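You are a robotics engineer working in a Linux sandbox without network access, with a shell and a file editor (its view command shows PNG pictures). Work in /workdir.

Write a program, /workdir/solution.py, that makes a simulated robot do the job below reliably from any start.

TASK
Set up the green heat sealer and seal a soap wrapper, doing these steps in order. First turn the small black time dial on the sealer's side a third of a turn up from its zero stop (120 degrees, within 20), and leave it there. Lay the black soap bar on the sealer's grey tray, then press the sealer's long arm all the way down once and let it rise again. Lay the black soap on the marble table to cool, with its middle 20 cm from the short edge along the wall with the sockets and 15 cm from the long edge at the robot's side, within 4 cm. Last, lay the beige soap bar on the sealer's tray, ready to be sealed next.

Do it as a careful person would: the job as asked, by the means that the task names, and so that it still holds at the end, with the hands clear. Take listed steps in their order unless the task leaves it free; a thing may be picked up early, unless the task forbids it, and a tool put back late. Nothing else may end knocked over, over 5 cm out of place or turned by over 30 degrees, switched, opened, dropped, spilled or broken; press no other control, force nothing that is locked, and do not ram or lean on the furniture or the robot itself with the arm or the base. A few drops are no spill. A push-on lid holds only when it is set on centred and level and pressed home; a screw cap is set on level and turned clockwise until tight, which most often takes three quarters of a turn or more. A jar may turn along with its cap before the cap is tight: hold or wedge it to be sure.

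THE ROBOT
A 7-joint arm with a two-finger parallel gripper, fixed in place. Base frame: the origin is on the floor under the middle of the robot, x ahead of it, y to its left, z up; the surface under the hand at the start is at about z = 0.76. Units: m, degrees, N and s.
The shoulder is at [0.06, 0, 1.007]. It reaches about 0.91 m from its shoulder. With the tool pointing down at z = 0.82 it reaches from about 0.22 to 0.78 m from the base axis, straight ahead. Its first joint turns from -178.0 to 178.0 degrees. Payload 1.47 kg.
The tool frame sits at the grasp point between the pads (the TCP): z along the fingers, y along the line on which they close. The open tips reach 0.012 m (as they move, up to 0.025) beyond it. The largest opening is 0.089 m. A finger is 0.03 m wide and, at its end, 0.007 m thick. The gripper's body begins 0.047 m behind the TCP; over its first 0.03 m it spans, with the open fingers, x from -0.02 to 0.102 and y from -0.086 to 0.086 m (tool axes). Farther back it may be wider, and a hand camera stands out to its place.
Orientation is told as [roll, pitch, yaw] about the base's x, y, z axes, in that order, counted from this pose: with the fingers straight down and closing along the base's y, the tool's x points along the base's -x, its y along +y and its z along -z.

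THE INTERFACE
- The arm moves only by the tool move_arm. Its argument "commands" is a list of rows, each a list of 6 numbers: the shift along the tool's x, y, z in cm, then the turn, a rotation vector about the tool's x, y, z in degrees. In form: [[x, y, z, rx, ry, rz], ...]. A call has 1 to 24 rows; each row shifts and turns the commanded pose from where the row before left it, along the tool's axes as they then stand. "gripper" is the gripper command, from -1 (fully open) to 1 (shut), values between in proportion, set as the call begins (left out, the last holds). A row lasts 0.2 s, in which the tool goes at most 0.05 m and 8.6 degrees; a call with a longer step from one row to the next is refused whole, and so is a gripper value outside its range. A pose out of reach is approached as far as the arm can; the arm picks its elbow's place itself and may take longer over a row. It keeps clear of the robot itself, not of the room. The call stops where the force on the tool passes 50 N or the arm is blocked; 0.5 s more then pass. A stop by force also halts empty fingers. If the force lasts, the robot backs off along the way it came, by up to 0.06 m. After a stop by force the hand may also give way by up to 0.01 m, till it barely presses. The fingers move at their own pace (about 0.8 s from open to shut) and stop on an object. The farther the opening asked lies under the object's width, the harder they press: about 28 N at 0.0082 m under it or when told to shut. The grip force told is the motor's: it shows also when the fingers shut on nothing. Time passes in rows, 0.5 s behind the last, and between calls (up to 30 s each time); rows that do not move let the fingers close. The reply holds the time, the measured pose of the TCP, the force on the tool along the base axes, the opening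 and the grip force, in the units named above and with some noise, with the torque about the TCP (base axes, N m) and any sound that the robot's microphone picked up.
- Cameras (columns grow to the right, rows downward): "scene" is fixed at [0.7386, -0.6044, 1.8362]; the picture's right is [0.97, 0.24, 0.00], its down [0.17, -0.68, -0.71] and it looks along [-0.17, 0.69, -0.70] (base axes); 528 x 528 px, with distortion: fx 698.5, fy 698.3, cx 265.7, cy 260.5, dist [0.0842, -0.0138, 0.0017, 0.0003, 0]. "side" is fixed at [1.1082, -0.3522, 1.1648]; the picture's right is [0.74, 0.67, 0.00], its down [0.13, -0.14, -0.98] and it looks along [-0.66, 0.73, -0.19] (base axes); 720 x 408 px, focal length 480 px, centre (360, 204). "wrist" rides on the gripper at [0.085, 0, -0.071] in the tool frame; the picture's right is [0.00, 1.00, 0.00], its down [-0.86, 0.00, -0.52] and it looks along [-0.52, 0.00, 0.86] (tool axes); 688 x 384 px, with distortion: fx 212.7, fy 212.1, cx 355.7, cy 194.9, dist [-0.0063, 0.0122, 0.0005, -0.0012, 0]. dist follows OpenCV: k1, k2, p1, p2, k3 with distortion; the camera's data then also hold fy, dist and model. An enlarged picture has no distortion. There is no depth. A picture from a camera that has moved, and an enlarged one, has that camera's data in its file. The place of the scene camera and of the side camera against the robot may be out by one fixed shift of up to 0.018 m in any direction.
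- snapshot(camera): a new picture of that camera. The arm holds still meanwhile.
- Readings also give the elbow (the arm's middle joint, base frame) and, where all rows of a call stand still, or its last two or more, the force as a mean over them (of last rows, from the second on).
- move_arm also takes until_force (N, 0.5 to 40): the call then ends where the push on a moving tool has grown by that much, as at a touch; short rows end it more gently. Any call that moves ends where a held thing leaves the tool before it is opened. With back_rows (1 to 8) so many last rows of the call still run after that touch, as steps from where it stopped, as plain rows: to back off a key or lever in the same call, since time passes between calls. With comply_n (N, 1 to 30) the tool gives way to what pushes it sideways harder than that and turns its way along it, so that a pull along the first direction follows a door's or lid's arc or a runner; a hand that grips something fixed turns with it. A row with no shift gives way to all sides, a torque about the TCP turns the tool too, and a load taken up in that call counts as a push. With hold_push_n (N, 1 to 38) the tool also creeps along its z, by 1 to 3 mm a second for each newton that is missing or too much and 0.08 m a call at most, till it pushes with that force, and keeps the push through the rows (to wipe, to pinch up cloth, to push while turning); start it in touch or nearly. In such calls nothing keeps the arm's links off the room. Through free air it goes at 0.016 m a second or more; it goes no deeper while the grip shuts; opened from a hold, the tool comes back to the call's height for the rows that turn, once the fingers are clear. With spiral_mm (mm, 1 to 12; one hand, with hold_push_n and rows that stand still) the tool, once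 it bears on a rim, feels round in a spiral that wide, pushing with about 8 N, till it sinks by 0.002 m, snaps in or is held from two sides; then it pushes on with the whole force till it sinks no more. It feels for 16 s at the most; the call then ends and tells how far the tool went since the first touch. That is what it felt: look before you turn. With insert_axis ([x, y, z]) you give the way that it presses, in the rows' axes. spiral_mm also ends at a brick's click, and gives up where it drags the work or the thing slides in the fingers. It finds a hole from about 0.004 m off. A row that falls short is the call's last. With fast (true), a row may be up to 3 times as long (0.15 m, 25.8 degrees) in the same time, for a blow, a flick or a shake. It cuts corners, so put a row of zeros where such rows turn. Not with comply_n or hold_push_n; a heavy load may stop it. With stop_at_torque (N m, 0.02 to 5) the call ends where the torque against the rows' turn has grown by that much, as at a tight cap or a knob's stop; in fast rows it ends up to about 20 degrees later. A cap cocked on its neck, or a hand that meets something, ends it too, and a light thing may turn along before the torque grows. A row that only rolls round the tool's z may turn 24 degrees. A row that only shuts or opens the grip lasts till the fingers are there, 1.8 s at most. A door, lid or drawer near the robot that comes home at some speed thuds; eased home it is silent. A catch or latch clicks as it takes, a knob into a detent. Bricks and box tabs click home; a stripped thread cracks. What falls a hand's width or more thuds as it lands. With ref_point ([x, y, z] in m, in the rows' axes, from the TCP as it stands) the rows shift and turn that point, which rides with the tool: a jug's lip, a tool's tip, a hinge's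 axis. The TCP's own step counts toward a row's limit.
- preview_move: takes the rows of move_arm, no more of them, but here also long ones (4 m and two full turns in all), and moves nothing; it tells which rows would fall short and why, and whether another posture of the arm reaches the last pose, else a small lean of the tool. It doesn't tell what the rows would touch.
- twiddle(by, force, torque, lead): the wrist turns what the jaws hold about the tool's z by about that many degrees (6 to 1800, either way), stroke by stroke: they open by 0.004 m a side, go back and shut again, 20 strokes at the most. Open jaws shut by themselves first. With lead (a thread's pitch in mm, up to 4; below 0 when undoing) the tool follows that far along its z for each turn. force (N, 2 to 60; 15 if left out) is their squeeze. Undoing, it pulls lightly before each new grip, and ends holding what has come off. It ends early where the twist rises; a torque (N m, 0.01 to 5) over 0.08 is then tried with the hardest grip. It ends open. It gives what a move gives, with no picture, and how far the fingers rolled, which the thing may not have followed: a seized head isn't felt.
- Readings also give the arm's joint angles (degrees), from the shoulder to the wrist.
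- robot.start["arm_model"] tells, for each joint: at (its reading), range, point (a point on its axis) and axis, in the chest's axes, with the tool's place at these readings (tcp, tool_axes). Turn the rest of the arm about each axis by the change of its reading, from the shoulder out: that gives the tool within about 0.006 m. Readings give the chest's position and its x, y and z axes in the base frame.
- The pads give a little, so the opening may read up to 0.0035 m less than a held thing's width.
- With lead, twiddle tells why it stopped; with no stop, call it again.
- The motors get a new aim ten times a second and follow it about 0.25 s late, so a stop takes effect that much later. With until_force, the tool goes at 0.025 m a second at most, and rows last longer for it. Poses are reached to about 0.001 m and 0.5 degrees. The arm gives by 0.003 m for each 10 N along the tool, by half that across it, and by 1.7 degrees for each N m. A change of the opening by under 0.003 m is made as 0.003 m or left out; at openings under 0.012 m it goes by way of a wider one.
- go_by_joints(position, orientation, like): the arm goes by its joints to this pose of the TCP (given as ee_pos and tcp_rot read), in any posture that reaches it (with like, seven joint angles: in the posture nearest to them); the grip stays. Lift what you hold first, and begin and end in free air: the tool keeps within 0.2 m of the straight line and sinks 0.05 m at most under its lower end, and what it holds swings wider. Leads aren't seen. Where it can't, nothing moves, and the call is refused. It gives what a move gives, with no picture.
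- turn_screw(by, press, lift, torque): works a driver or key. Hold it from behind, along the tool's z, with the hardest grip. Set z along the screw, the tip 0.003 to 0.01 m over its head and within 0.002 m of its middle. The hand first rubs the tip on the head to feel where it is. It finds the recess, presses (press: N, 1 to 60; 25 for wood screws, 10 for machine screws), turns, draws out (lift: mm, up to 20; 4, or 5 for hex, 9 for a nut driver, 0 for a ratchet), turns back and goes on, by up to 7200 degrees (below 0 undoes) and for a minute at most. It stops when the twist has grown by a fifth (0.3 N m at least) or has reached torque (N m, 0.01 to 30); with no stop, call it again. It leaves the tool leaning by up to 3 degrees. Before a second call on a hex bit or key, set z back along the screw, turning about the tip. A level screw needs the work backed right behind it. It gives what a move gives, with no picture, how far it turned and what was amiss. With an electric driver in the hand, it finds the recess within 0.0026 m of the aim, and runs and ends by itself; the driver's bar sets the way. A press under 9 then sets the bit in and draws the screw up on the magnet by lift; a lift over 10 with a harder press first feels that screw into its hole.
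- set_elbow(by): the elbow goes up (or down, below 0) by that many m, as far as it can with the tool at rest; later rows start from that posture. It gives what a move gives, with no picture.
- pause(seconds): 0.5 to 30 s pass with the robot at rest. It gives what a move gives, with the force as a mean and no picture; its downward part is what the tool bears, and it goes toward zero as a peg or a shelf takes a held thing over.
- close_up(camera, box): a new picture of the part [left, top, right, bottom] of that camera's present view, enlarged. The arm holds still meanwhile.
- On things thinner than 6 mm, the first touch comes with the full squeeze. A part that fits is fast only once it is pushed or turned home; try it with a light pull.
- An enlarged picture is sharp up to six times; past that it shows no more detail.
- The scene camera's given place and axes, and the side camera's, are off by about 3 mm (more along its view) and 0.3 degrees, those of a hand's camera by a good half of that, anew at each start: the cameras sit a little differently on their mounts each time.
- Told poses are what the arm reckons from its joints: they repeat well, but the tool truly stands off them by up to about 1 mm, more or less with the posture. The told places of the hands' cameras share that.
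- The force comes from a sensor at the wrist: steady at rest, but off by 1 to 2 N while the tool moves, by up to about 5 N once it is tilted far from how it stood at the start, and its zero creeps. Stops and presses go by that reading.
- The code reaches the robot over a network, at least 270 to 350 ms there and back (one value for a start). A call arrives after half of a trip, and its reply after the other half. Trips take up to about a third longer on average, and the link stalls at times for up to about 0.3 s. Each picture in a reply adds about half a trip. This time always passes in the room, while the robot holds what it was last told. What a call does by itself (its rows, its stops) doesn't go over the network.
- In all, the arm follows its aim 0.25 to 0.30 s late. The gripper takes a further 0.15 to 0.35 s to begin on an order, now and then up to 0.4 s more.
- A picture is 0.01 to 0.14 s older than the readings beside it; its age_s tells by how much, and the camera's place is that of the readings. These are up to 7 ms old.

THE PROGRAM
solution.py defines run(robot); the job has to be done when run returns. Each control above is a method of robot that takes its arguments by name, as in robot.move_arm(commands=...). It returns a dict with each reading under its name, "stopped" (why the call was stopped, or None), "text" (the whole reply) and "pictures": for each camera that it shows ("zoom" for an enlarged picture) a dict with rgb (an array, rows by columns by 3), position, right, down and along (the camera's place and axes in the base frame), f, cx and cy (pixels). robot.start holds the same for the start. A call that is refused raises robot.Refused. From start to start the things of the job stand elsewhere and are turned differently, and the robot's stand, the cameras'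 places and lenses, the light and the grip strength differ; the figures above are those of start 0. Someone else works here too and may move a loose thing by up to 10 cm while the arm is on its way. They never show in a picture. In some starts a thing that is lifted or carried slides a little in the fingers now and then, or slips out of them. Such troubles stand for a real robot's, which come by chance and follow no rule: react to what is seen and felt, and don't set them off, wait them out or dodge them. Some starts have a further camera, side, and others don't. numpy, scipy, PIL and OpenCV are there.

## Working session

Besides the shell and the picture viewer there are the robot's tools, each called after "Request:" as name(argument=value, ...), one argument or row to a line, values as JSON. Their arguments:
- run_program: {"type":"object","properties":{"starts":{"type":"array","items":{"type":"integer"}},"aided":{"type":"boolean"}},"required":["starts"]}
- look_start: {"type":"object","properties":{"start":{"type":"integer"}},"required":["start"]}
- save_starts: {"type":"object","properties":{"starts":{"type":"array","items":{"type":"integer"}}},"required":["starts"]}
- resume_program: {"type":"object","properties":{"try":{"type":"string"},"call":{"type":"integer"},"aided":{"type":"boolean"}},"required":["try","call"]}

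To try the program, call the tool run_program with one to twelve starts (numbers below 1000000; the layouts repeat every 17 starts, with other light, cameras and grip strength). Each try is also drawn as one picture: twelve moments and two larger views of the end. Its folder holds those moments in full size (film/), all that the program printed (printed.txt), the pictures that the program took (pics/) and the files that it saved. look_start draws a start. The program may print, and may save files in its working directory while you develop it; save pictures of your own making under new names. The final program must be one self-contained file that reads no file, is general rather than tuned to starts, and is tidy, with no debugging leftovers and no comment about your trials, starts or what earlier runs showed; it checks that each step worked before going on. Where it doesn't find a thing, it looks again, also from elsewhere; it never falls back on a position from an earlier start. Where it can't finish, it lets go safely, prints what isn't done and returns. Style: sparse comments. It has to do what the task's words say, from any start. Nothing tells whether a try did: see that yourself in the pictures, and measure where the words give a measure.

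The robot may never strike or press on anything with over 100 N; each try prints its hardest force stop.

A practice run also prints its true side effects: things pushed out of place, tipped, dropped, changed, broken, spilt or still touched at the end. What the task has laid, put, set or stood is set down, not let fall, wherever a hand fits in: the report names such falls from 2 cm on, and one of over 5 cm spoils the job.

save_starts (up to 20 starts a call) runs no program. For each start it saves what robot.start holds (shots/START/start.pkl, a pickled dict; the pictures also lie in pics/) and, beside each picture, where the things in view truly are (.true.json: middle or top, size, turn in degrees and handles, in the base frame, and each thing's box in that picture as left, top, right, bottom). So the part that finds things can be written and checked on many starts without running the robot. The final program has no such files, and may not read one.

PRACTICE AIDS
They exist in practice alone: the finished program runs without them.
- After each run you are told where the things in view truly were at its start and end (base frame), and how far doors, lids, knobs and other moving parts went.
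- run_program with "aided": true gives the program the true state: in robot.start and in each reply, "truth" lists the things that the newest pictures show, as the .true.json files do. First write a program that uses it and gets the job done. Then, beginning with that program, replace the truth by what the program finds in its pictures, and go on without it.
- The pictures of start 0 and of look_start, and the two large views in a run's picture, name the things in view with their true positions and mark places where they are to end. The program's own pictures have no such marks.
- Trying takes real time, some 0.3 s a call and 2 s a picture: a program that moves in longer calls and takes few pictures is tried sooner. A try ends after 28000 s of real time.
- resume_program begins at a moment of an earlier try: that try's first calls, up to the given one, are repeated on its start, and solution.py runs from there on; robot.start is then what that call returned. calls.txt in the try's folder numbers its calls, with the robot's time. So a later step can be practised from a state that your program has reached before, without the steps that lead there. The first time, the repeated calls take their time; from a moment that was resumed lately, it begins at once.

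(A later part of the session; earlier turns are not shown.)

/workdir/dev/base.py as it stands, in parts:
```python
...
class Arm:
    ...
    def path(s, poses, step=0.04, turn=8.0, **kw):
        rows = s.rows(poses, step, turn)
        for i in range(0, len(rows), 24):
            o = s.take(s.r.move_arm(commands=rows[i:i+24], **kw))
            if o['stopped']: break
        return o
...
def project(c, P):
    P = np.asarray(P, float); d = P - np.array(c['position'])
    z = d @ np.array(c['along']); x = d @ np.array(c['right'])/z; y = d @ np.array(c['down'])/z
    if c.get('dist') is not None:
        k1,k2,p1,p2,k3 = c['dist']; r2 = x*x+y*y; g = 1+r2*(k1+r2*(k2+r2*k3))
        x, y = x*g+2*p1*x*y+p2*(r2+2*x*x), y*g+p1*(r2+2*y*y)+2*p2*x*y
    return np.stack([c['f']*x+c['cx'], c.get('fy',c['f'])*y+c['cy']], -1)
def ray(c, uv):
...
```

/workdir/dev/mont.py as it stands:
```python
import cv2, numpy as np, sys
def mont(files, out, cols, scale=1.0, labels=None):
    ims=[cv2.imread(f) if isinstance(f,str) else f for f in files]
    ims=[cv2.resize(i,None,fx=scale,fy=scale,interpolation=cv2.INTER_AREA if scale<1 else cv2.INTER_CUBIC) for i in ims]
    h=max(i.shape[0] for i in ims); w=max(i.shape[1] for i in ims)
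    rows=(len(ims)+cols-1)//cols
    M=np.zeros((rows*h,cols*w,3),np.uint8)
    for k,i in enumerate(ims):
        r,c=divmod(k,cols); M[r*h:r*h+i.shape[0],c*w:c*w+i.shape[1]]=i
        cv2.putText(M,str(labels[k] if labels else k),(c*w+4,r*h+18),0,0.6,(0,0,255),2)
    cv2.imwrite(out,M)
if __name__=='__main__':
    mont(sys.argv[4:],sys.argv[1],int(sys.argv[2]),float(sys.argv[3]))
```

Request:
run_program(
  starts=[0],
  aided=true,
)

```text
start 0: the program ran to its end; ended at 26 s after 23 calls; force stops 0; side effects: none; picture: runs/002_start0/film.png
truly, at the start (base frame, m): sealer time dial middle [0.62, 0.292, 0.79], turned to 0.0 degrees (shut 0.0, open 240.0); soap bar middle [0.475, 0.087, 0.772], turned 175.0 degrees; sealer tray top [0.755, 0.271, 0.818], turned 0.0 degrees; sealer arm middle [0.743, 0.34, 0.912], turned to 22.0 degrees (shut 22.0, open 0.0); marble table top [0.8, -0.515, 0.76], turned -90.0 degrees; soap bar middle [0.466, 0.238, 0.772], turned 113.0 degrees; heat sealer plug middle [0.515, 0.458, 0.93], turned 0.0 degrees
truly, at the end (base frame, m): sealer time dial middle [0.62, 0.292, 0.79], turned to 0.0 degrees (shut 0.0, open 240.0); soap bar middle [0.475, 0.087, 0.772], turned 175.0 degrees; sealer tray top [0.755, 0.271, 0.818], turned 0.0 degrees; sealer arm middle [0.743, 0.34, 0.912], turned to 22.0 degrees (shut 22.0, open 0.0); soap bar middle [0.466, 0.238, 0.772], turned 113.0 degrees; heat sealer middle [0.725, 0.262, 0.81], turned 0.0 degrees; zip pouch middle [0.715, 0.075, 0.776], turned -86.0 degrees; heat sealer plug middle [0.515, 0.458, 0.93], turned 0.0 degrees; heat sealer cord middle [0.523, 0.422, 0.804]; parcel scale tare button middle [0.864, 0.005, 0.779], slid to -0.0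 (shut 0.0, open 0.002); zip pouch middle [0.6, -0.08, 0.776], turned -8.0 degrees; parcel scale middle [0.95, 0.06, 0.769], turned -90.0 degrees
truly, parts that move: sealer time dial turns from 0 (shut) to 240 (open) degrees: 0 at the start, 0 to 0 on the way, 0 at the end; sealer arm turns from 22 (shut) to 0 (open) degrees: 22 at the start, 22 to 22 on the way, 22 at the end; parcel scale tare button slides from 0 (shut) to 2 (open) mm: -0 at the start, -0 to -0 on the way, -0 at the end
'cy': 289.2, 'age_s': 0.029, 'rgb': (528, 528, 3)} ['zoom']
side [281, 106, 461, 286] {'position': array([ 1.1082, -0.3522,  1.1648]), 'right': array([0.7444, 0.6678, 0.    ]), 'down': array([ 0.1291, -0.1439, -0.9811]), 'along': array([-0.6551,  0.7303, -0.1934]), 'f': 1088.2, 'cx': 335.1, 'cy': 222.1, 'age_s': 0.021, 'rgb': (408, 720, 3)} ['zoom']
t: 19.9
ee_pos: [0.6203, 0.2203, 0.8614]
tcp_rot: [-0.4, -30.0, 90.6]
ft_force: [0.5, -0.2, -0.2]
moment: [0.04, 0.05, 0.04]
grip_width: 0.0888
grip_force: 0.0
joint angles: [6.9, 28.3, 7.1, 101.5, 35.4, 48.8, 79.1]
elbow: [0.2428, 0.0289, 1.2401]
joints allow a turn about the tool's z of: [100.0, -310.0]
chest position: [-0.0001, 0.0001, 1.007]
chest axes: [[1.0, -0.0001, 0.0], [0.0001, 1.0, 0.0], [0.0, 0.0, 1.0]]
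wrist [307, 152, 407, 252] {'position': array([0.6218, 0.1116, 0.8797]), 'right': array([-1.    , -0.0068, -0.0075]), 'down': array([-0.0099,  0.4815,  0.8764]), 'along': array([-0.0023,  0.8764, -0.4816]), 'f': 809.5, 'cx': 338.6, 'cy': 164.1, 'age_s': 0.037, 'rgb': (382, 688, 3)} ['zoom']
t: 23.2
ee_pos: [0.6204, 0.2205, 0.8614]
tcp_rot: [-0.4, -30.0, 90.7]
ft_force: [0.1, -0.1, -0.2]
mean force: [0.26, 0.0, -0.09]
moment: [0.02, 0.0, 0.01]
grip_width: 0.0312
grip_force: 0.1
joint angles: [6.9, 28.3, 7.1, 101.5, 35.4, 48.8, 79.1]
elbow: [0.2428, 0.0289, 1.2401]
joints allow a turn about the tool's z of: [100.0, -310.0]
chest position: [-0.0001, 0.0001, 1.007]
chest axes: [[1.0, 0.0, 0.0], [0.0, 1.0, 0.0], [0.0, 0.0, 1.0]]
scene [200, 199, 420, 419] {'position': array([ 0.7386, -0.6044,  1.8362]), 'right': array([0.9715, 0.2369, 0.    ]), 'down': array([ 0.1658, -0.6797, -0.7145]), 'along': array([-0.1693,  0.6941, -0.6997]), 'f': 1682.7, 'cx': 158.0, 'cy': 148.2, 'age_s': 0.04, 'rgb': (528, 528, 3)} ['zoom']
side [281, 182, 461, 362] {'position': array([ 1.1082, -0.3522,  1.1648]), 'right': array([0.7444, 0.6678, 0.    ]), 'down': array([ 0.1291, -0.1439, -0.9811]), 'along': array([-0.6551,  0.7303, -0.1934]), 'f': 1088.2, 'cx': 335.1, 'cy': 49.9, 'age_s': 0.018, 'rgb': (408, 720, 3)} ['zoom']
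t: 25.8
ee_pos: [0.6203, 0.1996, 0.9985]
tcp_rot: [-0.4, -30.0, 90.6]
ft_force: [0.0, -0.2, -0.5]
moment: [0.05, -0.02, 0.01]
grip_width: 0.0312
grip_force: 0.0
joint angles: [5.3, 18.7, 4.9, 93.0, 30.8, 66.1, 87.2]
elbow: [0.202, 0.018, 1.268]
joints allow a turn about the tool's z of: [90.0, -270.0]
chest position: [-0.0, 0.0001, 1.007]
chest axes: [[1.0, 0.0, -0.0001], [0.0, 1.0, 0.0], [0.0001, 0.0, 1.0]]
```

```bash
cd /workdir; ls runs/002_start0 runs/002_start0/pics; cat runs/002_start0/calls.txt | cut -c1-200; head -c 5000 runs/002_start0/printed.txt; python3 dev/mont.py dev/m1.png 3 1 runs/002_start0/pics/*zoom.png
```

```text
runs/002_start0:
calls.txt
film
film.png
pics
printed.txt
solution.py

runs/002_start0/pics:
000_scene.json
000_scene.png
000_side.json
000_side.png
000_wrist.json
000_wrist.png
001_zoom.json
001_zoom.png
002_zoom.json
002_zoom.png
003_zoom.json
003_zoom.png
004_zoom.json
004_zoom.png
005_zoom.json
005_zoom.png
009_wrist.json
009_wrist.png
011_wrist.json
011_wrist.png
015_wrist.json
015_wrist.png
016_zoom.json
016_zoom.png
017_zoom.json
017_zoom.png
018_zoom.json
018_zoom.png
021_wrist.json
021_wrist.png
022_zoom.json
022_zoom.png
024_zoom.json
024_zoom.png
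025_zoom.json
025_zoom.png
1 0.2 s close_up
2 0.7 s close_up
3 1.2 s close_up
4 1.7 s close_up
5 2.2 s close_up
6 4.2 s move_arm
7 8.6 s go_by_joints
8 8.9 s snapshot
9 11.1 s move_arm
10 11.4 s snapshot
11 14.2 s move_arm
12 16.2 s move_arm
13 16.6 s snapshot
14 17.0 s close_up
15 17.4 s close_up
16 17.9 s close_up
17 19.9 s move_arm
18 20.1 s snapshot
19 20.6 s close_up
20 23.2 s move_arm
21 23.5 s close_up
22 24.0 s close_up
23 25.8 s move_arm
[{'name': 'sealer time dial', 'centre': [0.62, 0.292, 0.79], 'handles': [[0.62, 0.29, 0.79]], 'moves': 'turns', 'axis': [0.0, 1.0, 0.0], 'pivot': [0.62, 0.3, 0.79], 'now': 0.0, 'shut_open': [0.0, 240.0]}, {'name': 'soap bar', 'centre': [0.475, 0.087, 0.772], 'size': [0.08, 0.055, 0.024], 'yaw': 175.0, 'tilt': 0, 'foot_top_z': [0.76, 0.784]}, {'name': 'sealer tray', 'top': [0.755, 0.271, 0.818], 'size': [0.124, 0.18], 'yaw': 0.0}, {'name': 'sealer arm', 'centre': [0.743, 0.34, 0.912], 'handles': [[0.815, 0.34, 0.971]], 'moves': 'turns', 'axis': [0.0, -1.0, 0.0], 'pivot': [0.585, 0.34, 0.845], 'now': 22.0, 'shut_open': [22.0, 0.0]}, {'name': 'marble table', 'top': [0.8, -0.515, 0.76], 'size': [1.89, 1.12], 'yaw': -90.0}, {'name': 'soap bar', 'centre': [0.466, 0.238, 0.772], 'size': [0.08, 0.055, 0.024], 'yaw': 113.0, 'tilt': 0, 'foot_top_z': [0.76, 0.784]}, {'name': 'heat sealer plug', 'centre': [0.515, 0.458, 0.93], 'size': [0.036, 0.04, 0.043], 'yaw': 0.0, 'tilt': 90, 'foot_top_z': [0.91, 0.95]}]
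scene [26, 3, 246, 223] {'position': array([ 0.7386, -0.6044,  1.8362]), 'right': array([0.9715, 0.2369, 0.    ]), 'down': array([ 0.1658, -0.6797, -0.7145]), 'along': array([-0.1693,  0.6941, -0.6997]), 'f': 1692.0, 'cx': 575.1, 'cy': 618.2, 'age_s': 0.039, 'rgb': (528, 528, 3)} ['zoom']
side [193, 2, 333, 142] {'position': array([ 1.1082, -0.3522,  1.1648]), 'right': array([0.7444, 0.6678, 0.    ]), 'down': array([ 0.1291, -0.1439, -0.9811]), 'along': array([-0.6551,  0.7303, -0.1934]), 'f': 1399.1, 'cx': 642.7, 'cy': 588.7, 'age_s': 0.024, 'rgb': (408, 720, 3)} ['zoom']
scene [269, 276, 359, 366] {'position': array([ 0.7386, -0.6044,  1.8362]), 'right': array([0.9715, 0.2369, 0.    ]), 'down': array([ 0.1658, -0.6797, -0.7145]), 'along': array([-0.1693,  0.6941, -0.6997]), 'f': 4107.0, 'cx': -19.5, 'cy': -91.1, 'age_s': 0.034, 'rgb': (528, 528, 3)} ['zoom']
side [351, 277, 441, 367] {'position': array([ 1.1082, -0.3522,  1.1648]), 'right': array([0.7444, 0.6678, 0.    ]), 'down': array([ 0.1291, -0.1439, -0.9811]), 'along': array([-0.6551,  0.7303, -0.1934]), 'f': 2176.4, 'cx': 196.8, 'cy': -330.9, 'age_s': 0.026, 'rgb': (408, 720, 3)} ['zoom']
scene [269, 201, 489, 421] {'position': array([ 0.7386, -0.6044,  1.8362]), 'right': array([0.9715, 0.2369, 0.    ]), 'down': array([ 0.1658, -0.6797, -0.7145]), 'along': array([-0.1693,  0.6941, -0.6997]), 'f': 1682.7, 'cx': -6.7, 'cy': 143.3, 'age_s': 0.027, 'rgb': (528, 528, 3)} ['zoom']
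t: 4.2
ee_pos: [0.4199, 0.0998, 1.1495]
tcp_rot: [0.1, 0.1, 0.0]
ft_force: [-0.1, -0.1, -0.2]
moment: [0.0, -0.02, 0.0]
grip_width: 0.0888
grip_force: 0.1
joint angles: [36.2, -18.9, -16.1, 105.0, -5.1, 93.2, -159.4]
elbow: [0.03, -0.0401, 1.3009]
joints allow a turn about the tool's z of: [350.0, -20.0]
chest position: [-0.0001, 0.0001, 1.007]
chest axes: [[1.0, 0.0, 0.0], [0.0, 1.0, 0.0], [0.0, 0.0, 1.0]] []
t: 8.6
ee_pos: [0.4504, 0.1003, 1.1503]
tcp_rot: [0.1, 0.0, 179.9]
ft_force: [-0.3, -0.1, 0.1]
moment: [0.02, -0.04, 0.01]
grip_width: 0.0888
grip_force: 0.1
joint angles: [12.5, -12.4, 1.7, 99.8, 0.2, 92.6, 14.3]
elbow: [0.0482, -0.0011, 1.3038]
chest position: [-0.0001, 0.0001, 1.007]
chest axes: [[1.0, 0.0, 0.0], [0.0, 1.0, 0.0], [0.0, 0.0, 1.0]]
taken
t: 11.1
ee_pos: [0.5795, 0.18, 1.1001]
tcp_rot: [-0.2, 30.0, -160.1]
ft_force: [-0.1, -0.2, -0.5]
moment: [0.04, -0.05, 0.0]
grip_width: 0.0888
grip_force: 0.2
joint angles: [16.0, -8.1, 2.7, 115.5, 1.7, 42.6, -2.1]
elbow: [0.07, 0.0051, 1.304]
joints allow a turn about the tool's z of: [180.0, -170.0]
chest position: [-0.0001, 0.0001, 1.007]
chest axes: [[1.0, 0.0, 0.0], [0.0, 1.0, 0.0], [0.0, 0.0, 1.0]]
t: 14.2
ee_pos: [0.6197, 0.2201, 1.0502]
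tcp_rot: [0.1, 0.1, 135.3]
ft_force: [-0.1, 0.2, -0.4]
moment: [-0.04, -0.01, 0.0]
grip_width: 0.0888
grip_force: 0.1
joint angles: [18.9, 26.7, 3.8, 67.7, -1.8, 85.8, 67.2]
elbow: [0.2281, 0.0611, 1.2451]
joints allow a turn about the tool's z of: [110.0, -250.0]
chest position: [-0.0001, 0.0001, 1.007]
chest axes: [[1.0, 0.0, 0.0], [0.0, 1.0, 0.0], [0.0, 0.0, 1.0]]
t: 16.2
ee_pos: [0.6199, 0.2193, 0.9789]
tcp_rot: [0.1, 0.1, 89.5]
ft_force: [0.4, 0.2, 0.1]
moment: [-0.03, 0.06, 0.0]
grip_width: 0.0888
grip_force: 0.0
joint angles: [23.6, 25.9, -2.9, 80.4, 1.3, 73.9, 111.2]
elbow: [0.222, 0.0681, 1.248]
joints allow a turn about the tool's z of: [70.0, -300.0]
chest position: [-0.0001, 0.0001, 1.007]
chest axes: [[1.0, 0.0, 0.0], [0.0, 1.0, 0.0], [0.0, 0.0, 1.0]]
wrist [316, 154, 396, 234] {'position': array([0.6197, 0.1344, 1.0496]), 'right': array([-1.0e+00,  7.2e-03, -4.0e-04]), 'down': array([0.006 , 0.8562, 0.5167]), 'along': array([ 0.0041,  0.5166, -0.8562]), 'f': 1012.1, 'cx': 342.4, 'cy': 195.5, 'age_s': 0.037, 'rgb': (382, 688, 3)} ['zoom']
scene [204, 140, 424, 360] {'position': array([ 0.7386, -0.6044,  1.8362]), 'right': array([0.9715, 0.2369, 0.    ]), 'down': array([ 0.1658, -0.6797, -0.7145]), 'along': array([-0.1693,  0.6941, -0.6997]), 'f': 1680.2, 'cx': 148.6, 'cy': 2
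```

View /workdir/dev/m1.png

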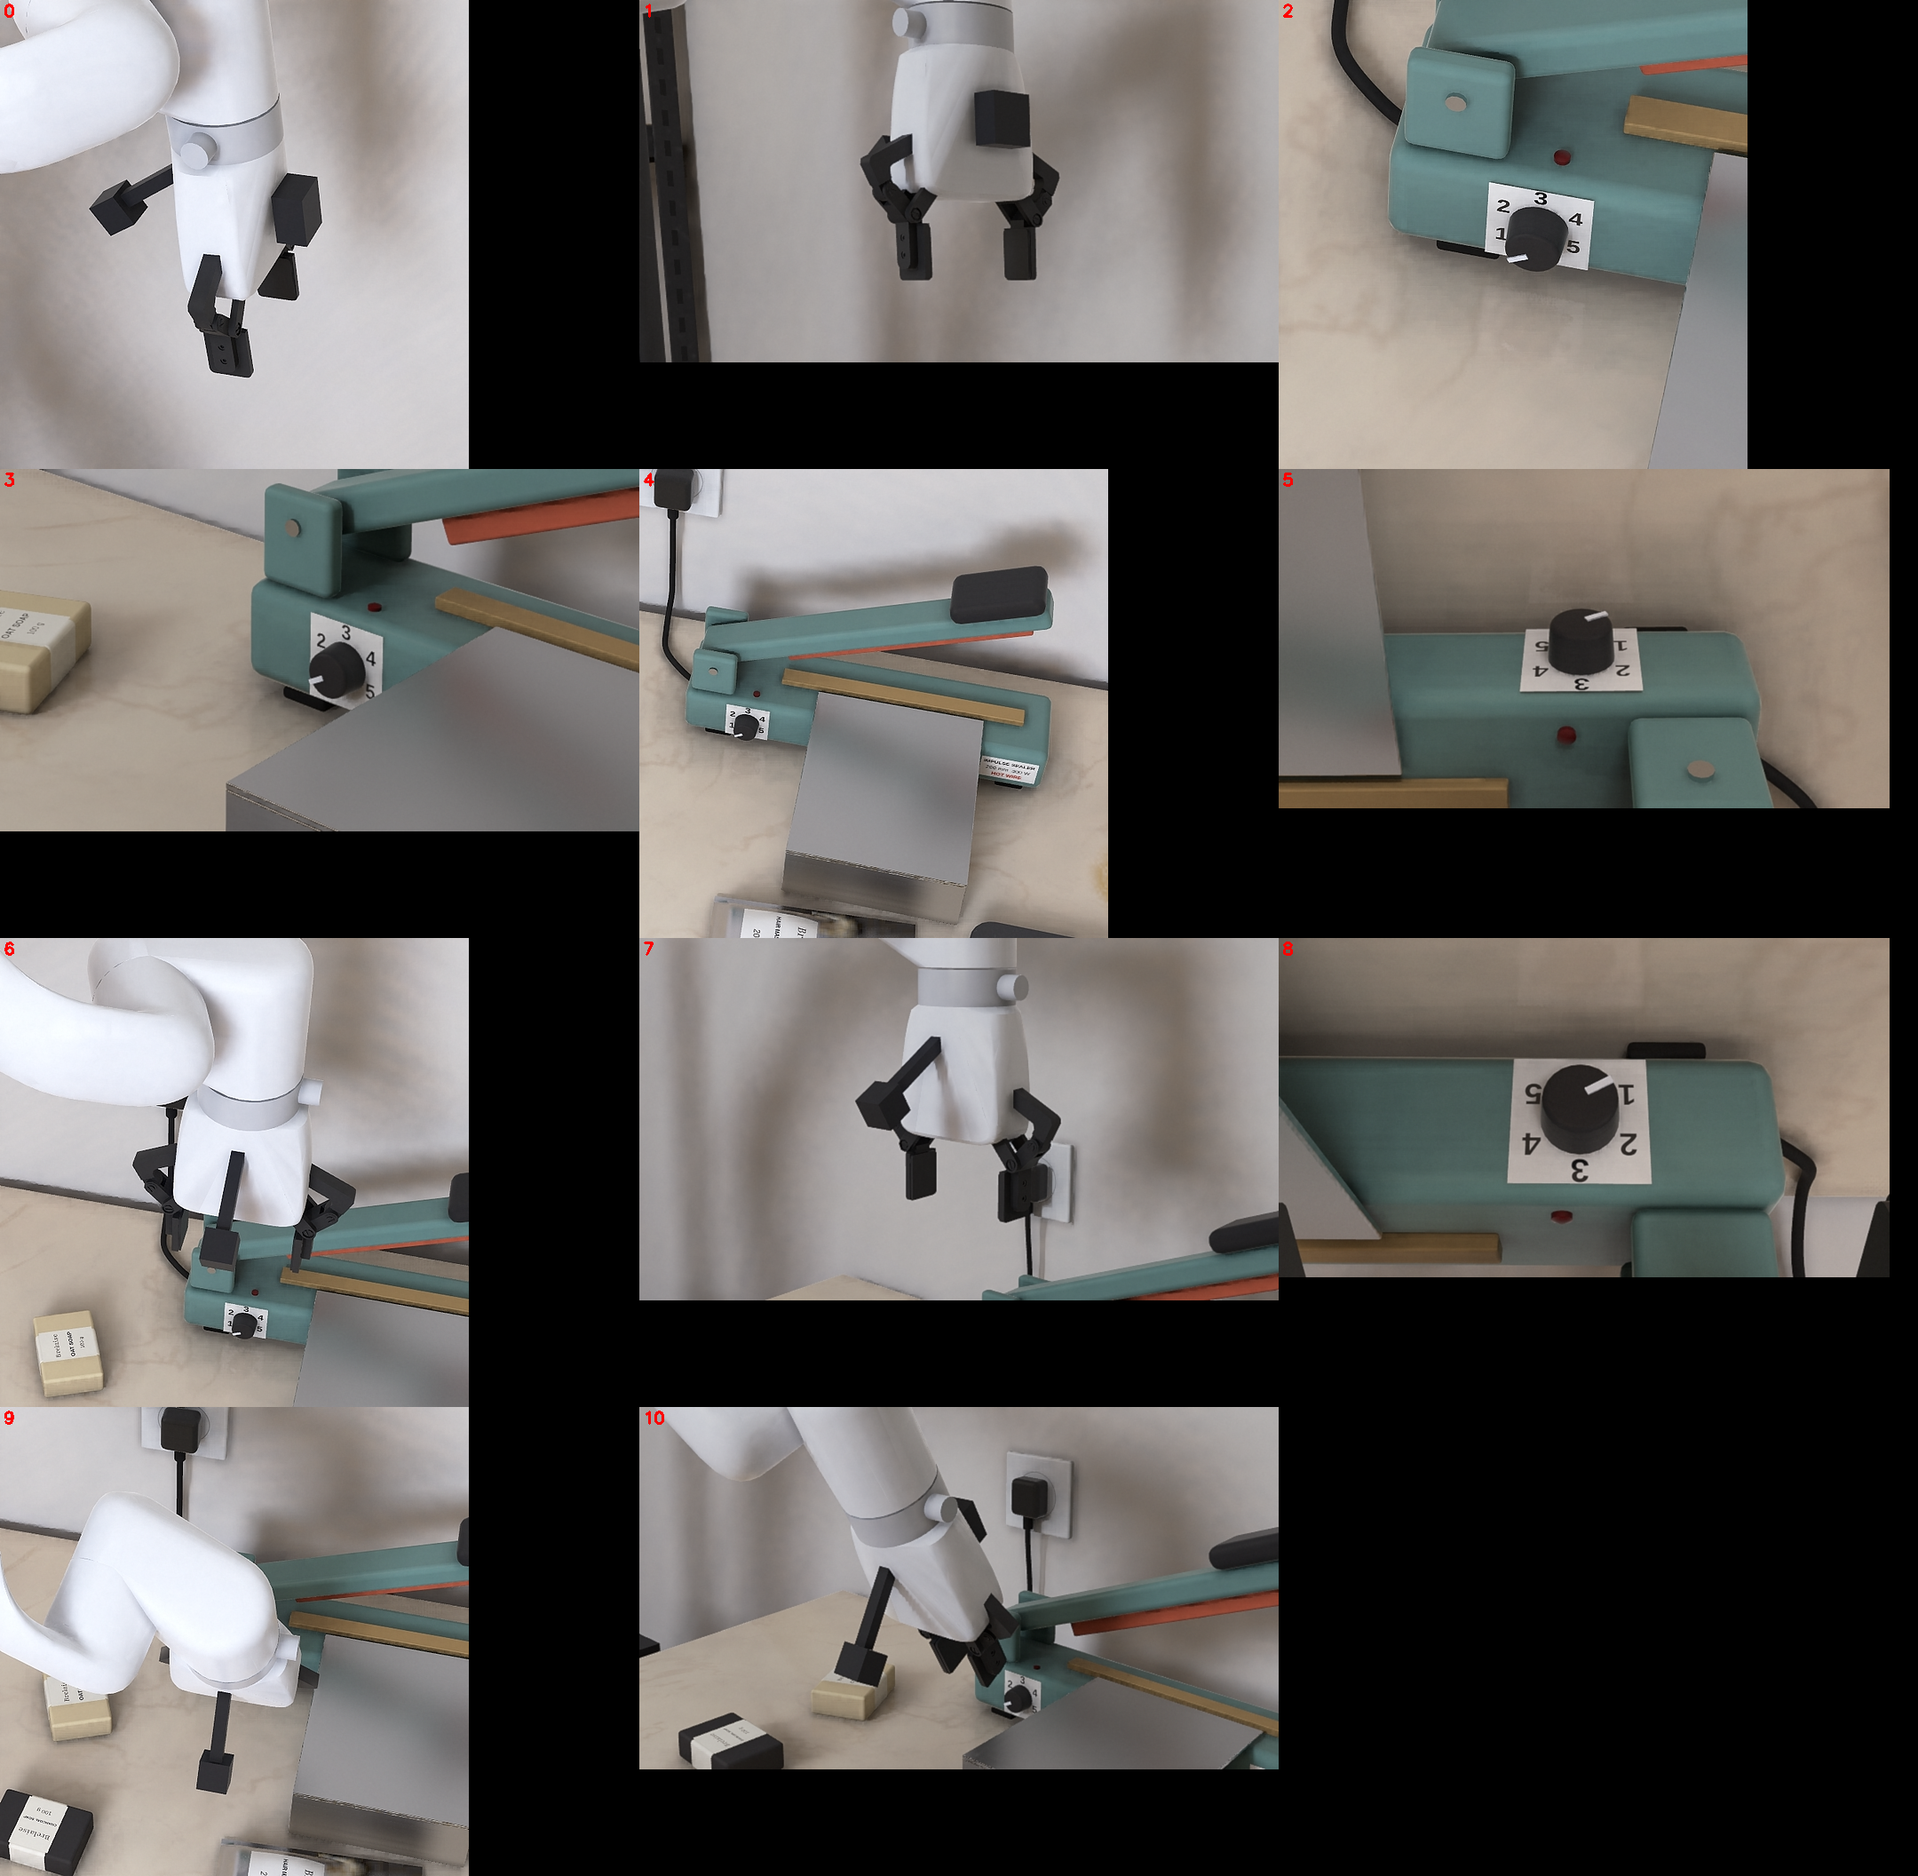

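```bash
cd /workdir; cat > dev/util.py <<'E'
import sys, json, glob, os
sys.path.insert(0,'/workdir/dev')
from base import *
from mont import mont
def load(f):
    f=f.replace('.png','').replace('.json','')
    c=json.load(open(f+'.json')); c={k:(np.array(v) if isinstance(v,list) else v) for k,v in c.items()}
    c['rgb']=cv2.imread(f+'.png')[...,::-1].copy(); return c
def rect(c, axis, val, r0, r1, res, grid=0.01):
    ax=[i for i in range(3) if i!=axis]
    a=np.arange(r0[0],r0[1],res); b=np.arange(r1[1],r1[0],-res)
    A,B=np.meshgrid(a,b); P=np.zeros(A.shape+(3,)); P[...,ax[0]]=A; P[...,ax[1]]=B; P[...,axis]=val
    uv=project(c,P).astype(np.float32)
    im=cv2.remap(c['rgb'][...,::-1],uv[...,0],uv[...,1],cv2.INTER_CUBIC).copy()
    if grid:
        ov=im.copy()
        for g in np.arange(np.ceil(r0[0]/grid-1e-6)*grid,r0[1],grid):
            x=int(round((g-r0[0])/res)); cv2.line(ov,(x,0),(x,im.shape[0]),(255,0,0),1); cv2.putText(im,'%d'%round(g*1000),(x+1,10),0,0.33,(0,0,255),1);cv2.putText(ov,'%d'%round(g*1000),(x+1,10),0,0.33,(0,0,255),1)
        for g in np.arange(np.ceil(r1[0]/grid-1e-6)*grid,r1[1],grid):
            y=int(round((r1[1]-g)/res)); cv2.line(ov,(0,y),(im.shape[1],y),(255,0,0),1); cv2.putText(im,'%d'%round(g*1000),(0,y-1),0,0.33,(0,0,255),1);cv2.putText(ov,'%d'%round(g*1000),(0,y-1),0,0.33,(0,0,255),1)
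        im=cv2.addWeighted(im,0.7,ov,0.3,0)
    return im
def tri(obs):
    A=np.zeros((3,3)); b=np.zeros(3)
    for c,uv in obs:
        d=ray(c,np.array(uv,float)); d/=np.linalg.norm(d); M=np.eye(3)-np.outer(d,d); A+=M; b+=M@c['position']
    p=np.linalg.solve(A,b); return p,[np.round(project(c,p)-uv,1) for c,uv in obs]
E
python3 - <<'E'
import sys; sys.path.insert(0,'dev')
from util import *
D='runs/002_start0/pics/'
ims=[]
for f in ['016_zoom','022_zoom']:
    c=load(D+f)
    ims.append(rect(c,1,0.2995,(0.56,0.70),(0.75,0.87),0.0002))
    ims.append(rect(c,1,0.285,(0.56,0.70),(0.75,0.87),0.0002))
mont(ims,'dev/m1.png',2)
mont([D+'009_wrist.png',D+'011_wrist.png',D+'015_wrist.png',D+'021_wrist.png'],'dev/m2.png',2,1.3)
E
```

```text
(no output)
```

View /workdir/dev/m1.png

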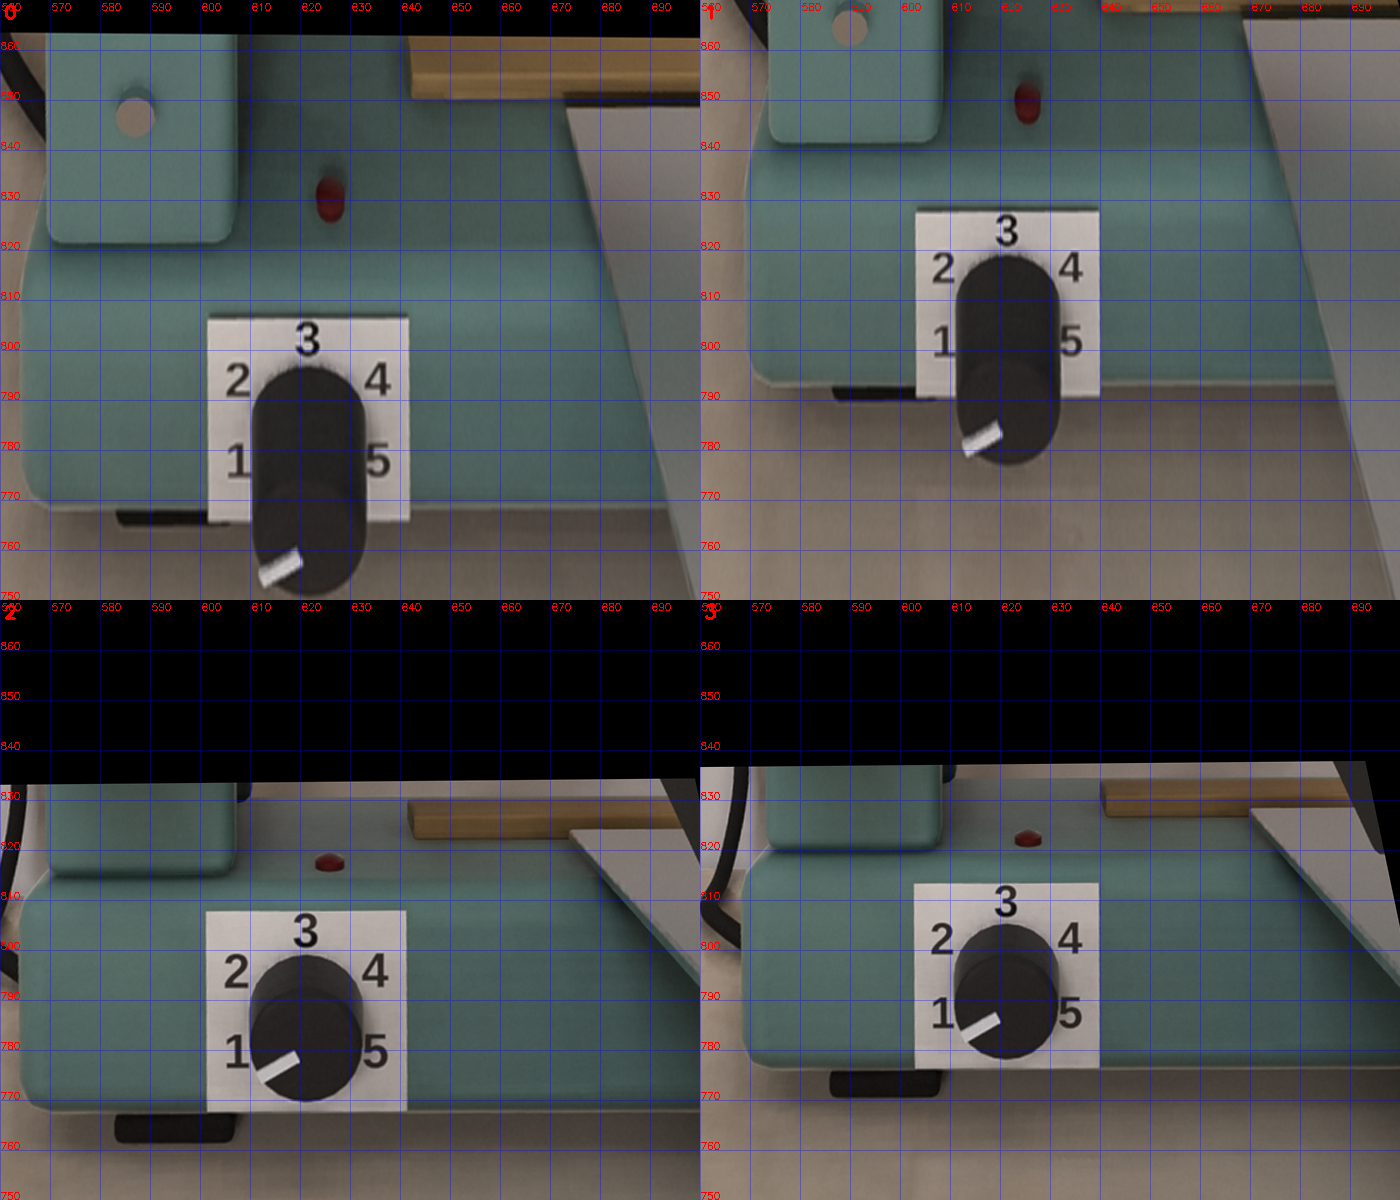

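View /workdir/dev/m2.png

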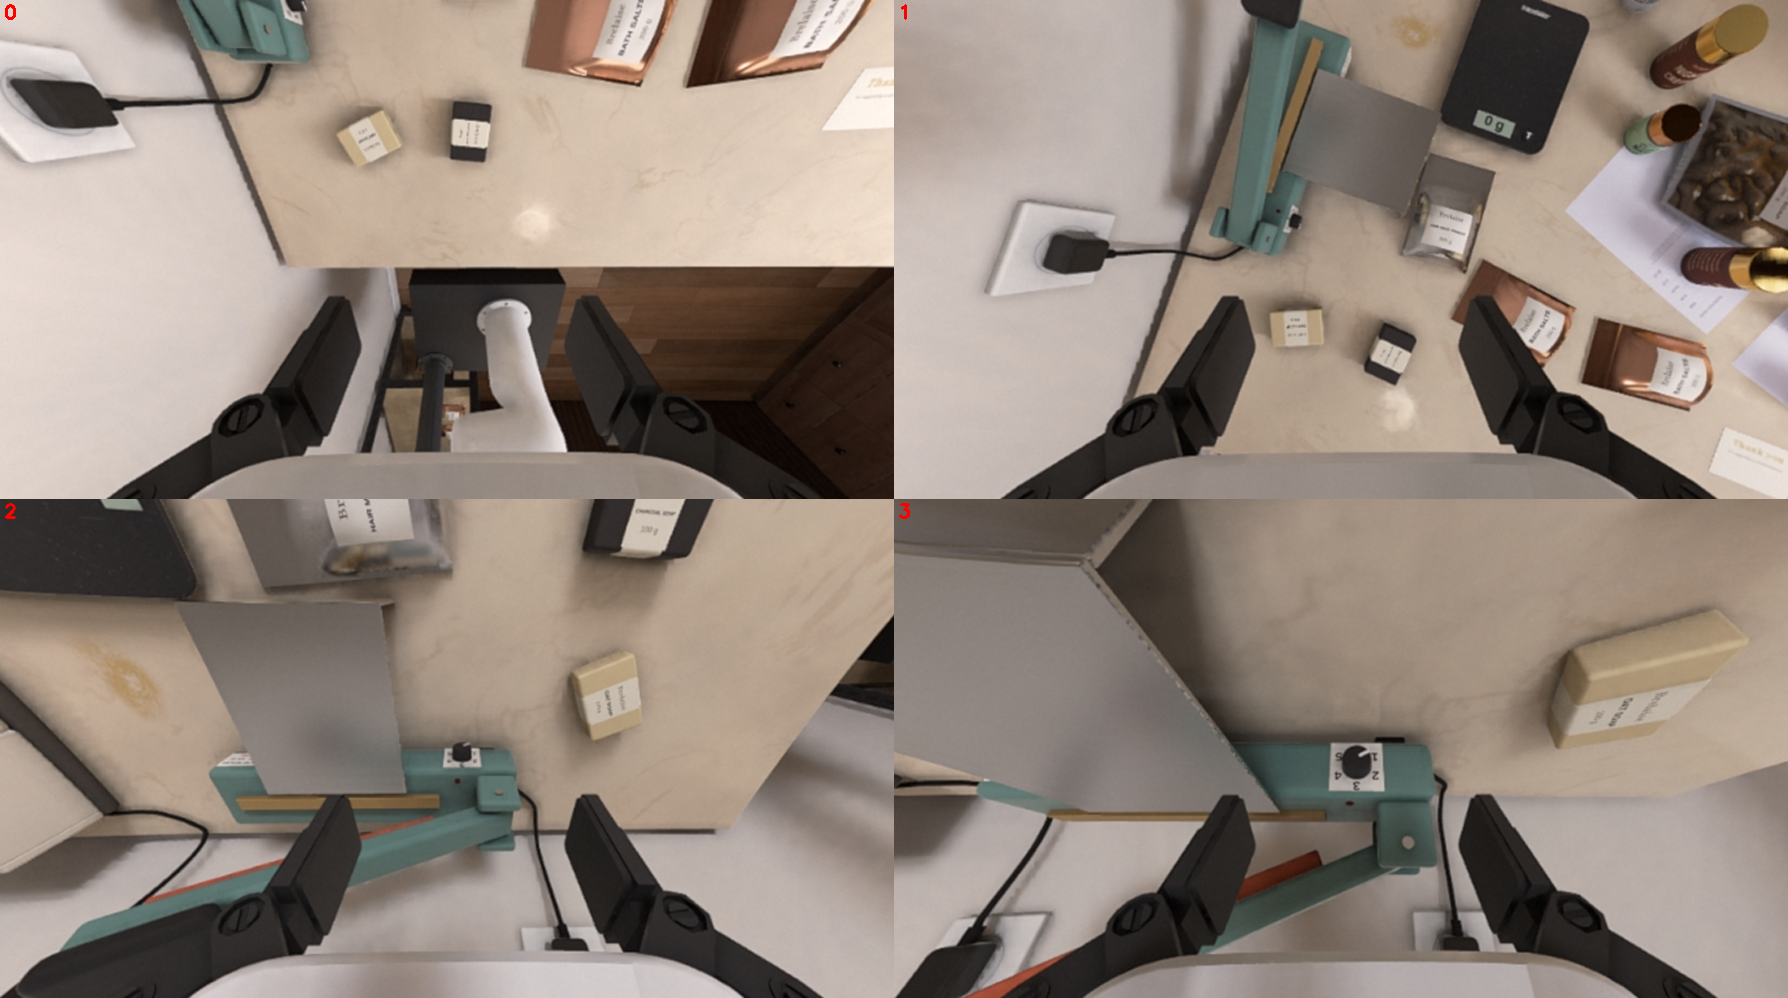

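```bash
cd /workdir; python3 - <<'E'
import sys; sys.path.insert(0,'dev')
from util import *
D='runs/002_start0/pics/'
ims=[]
for f in ['011_wrist','015_wrist','005_zoom']:
    c=load(D+f)
    ims.append(rect(c,2,0.818,(0.52,0.92),(0.10,0.44),0.0005,0.02))
c=load(D+'005_zoom')
ims.append(rect(c,1,0.32,(0.52,0.92),(0.70,1.04),0.0005,0.02))
mont(ims,'dev/m1.png',2)
ims=[]
c=load(D+'001_zoom'); ims.append(rect(c,1,0.2346,(0.20,0.46),(1.13,1.42),0.0004,0.02))
c=load(D+'018_zoom'); ims.append(rect(c,0,0.62,(0.09,0.35),(0.93,1.22),0.0004,0.02))
c=load(D+'025_zoom'); ims.append(rect(c,0,0.62,(0.06,0.32),(0.80,1.09),0.0004,0.02))
mont(ims,'dev/m2.png',3)
E
```

```text
(no output)
```

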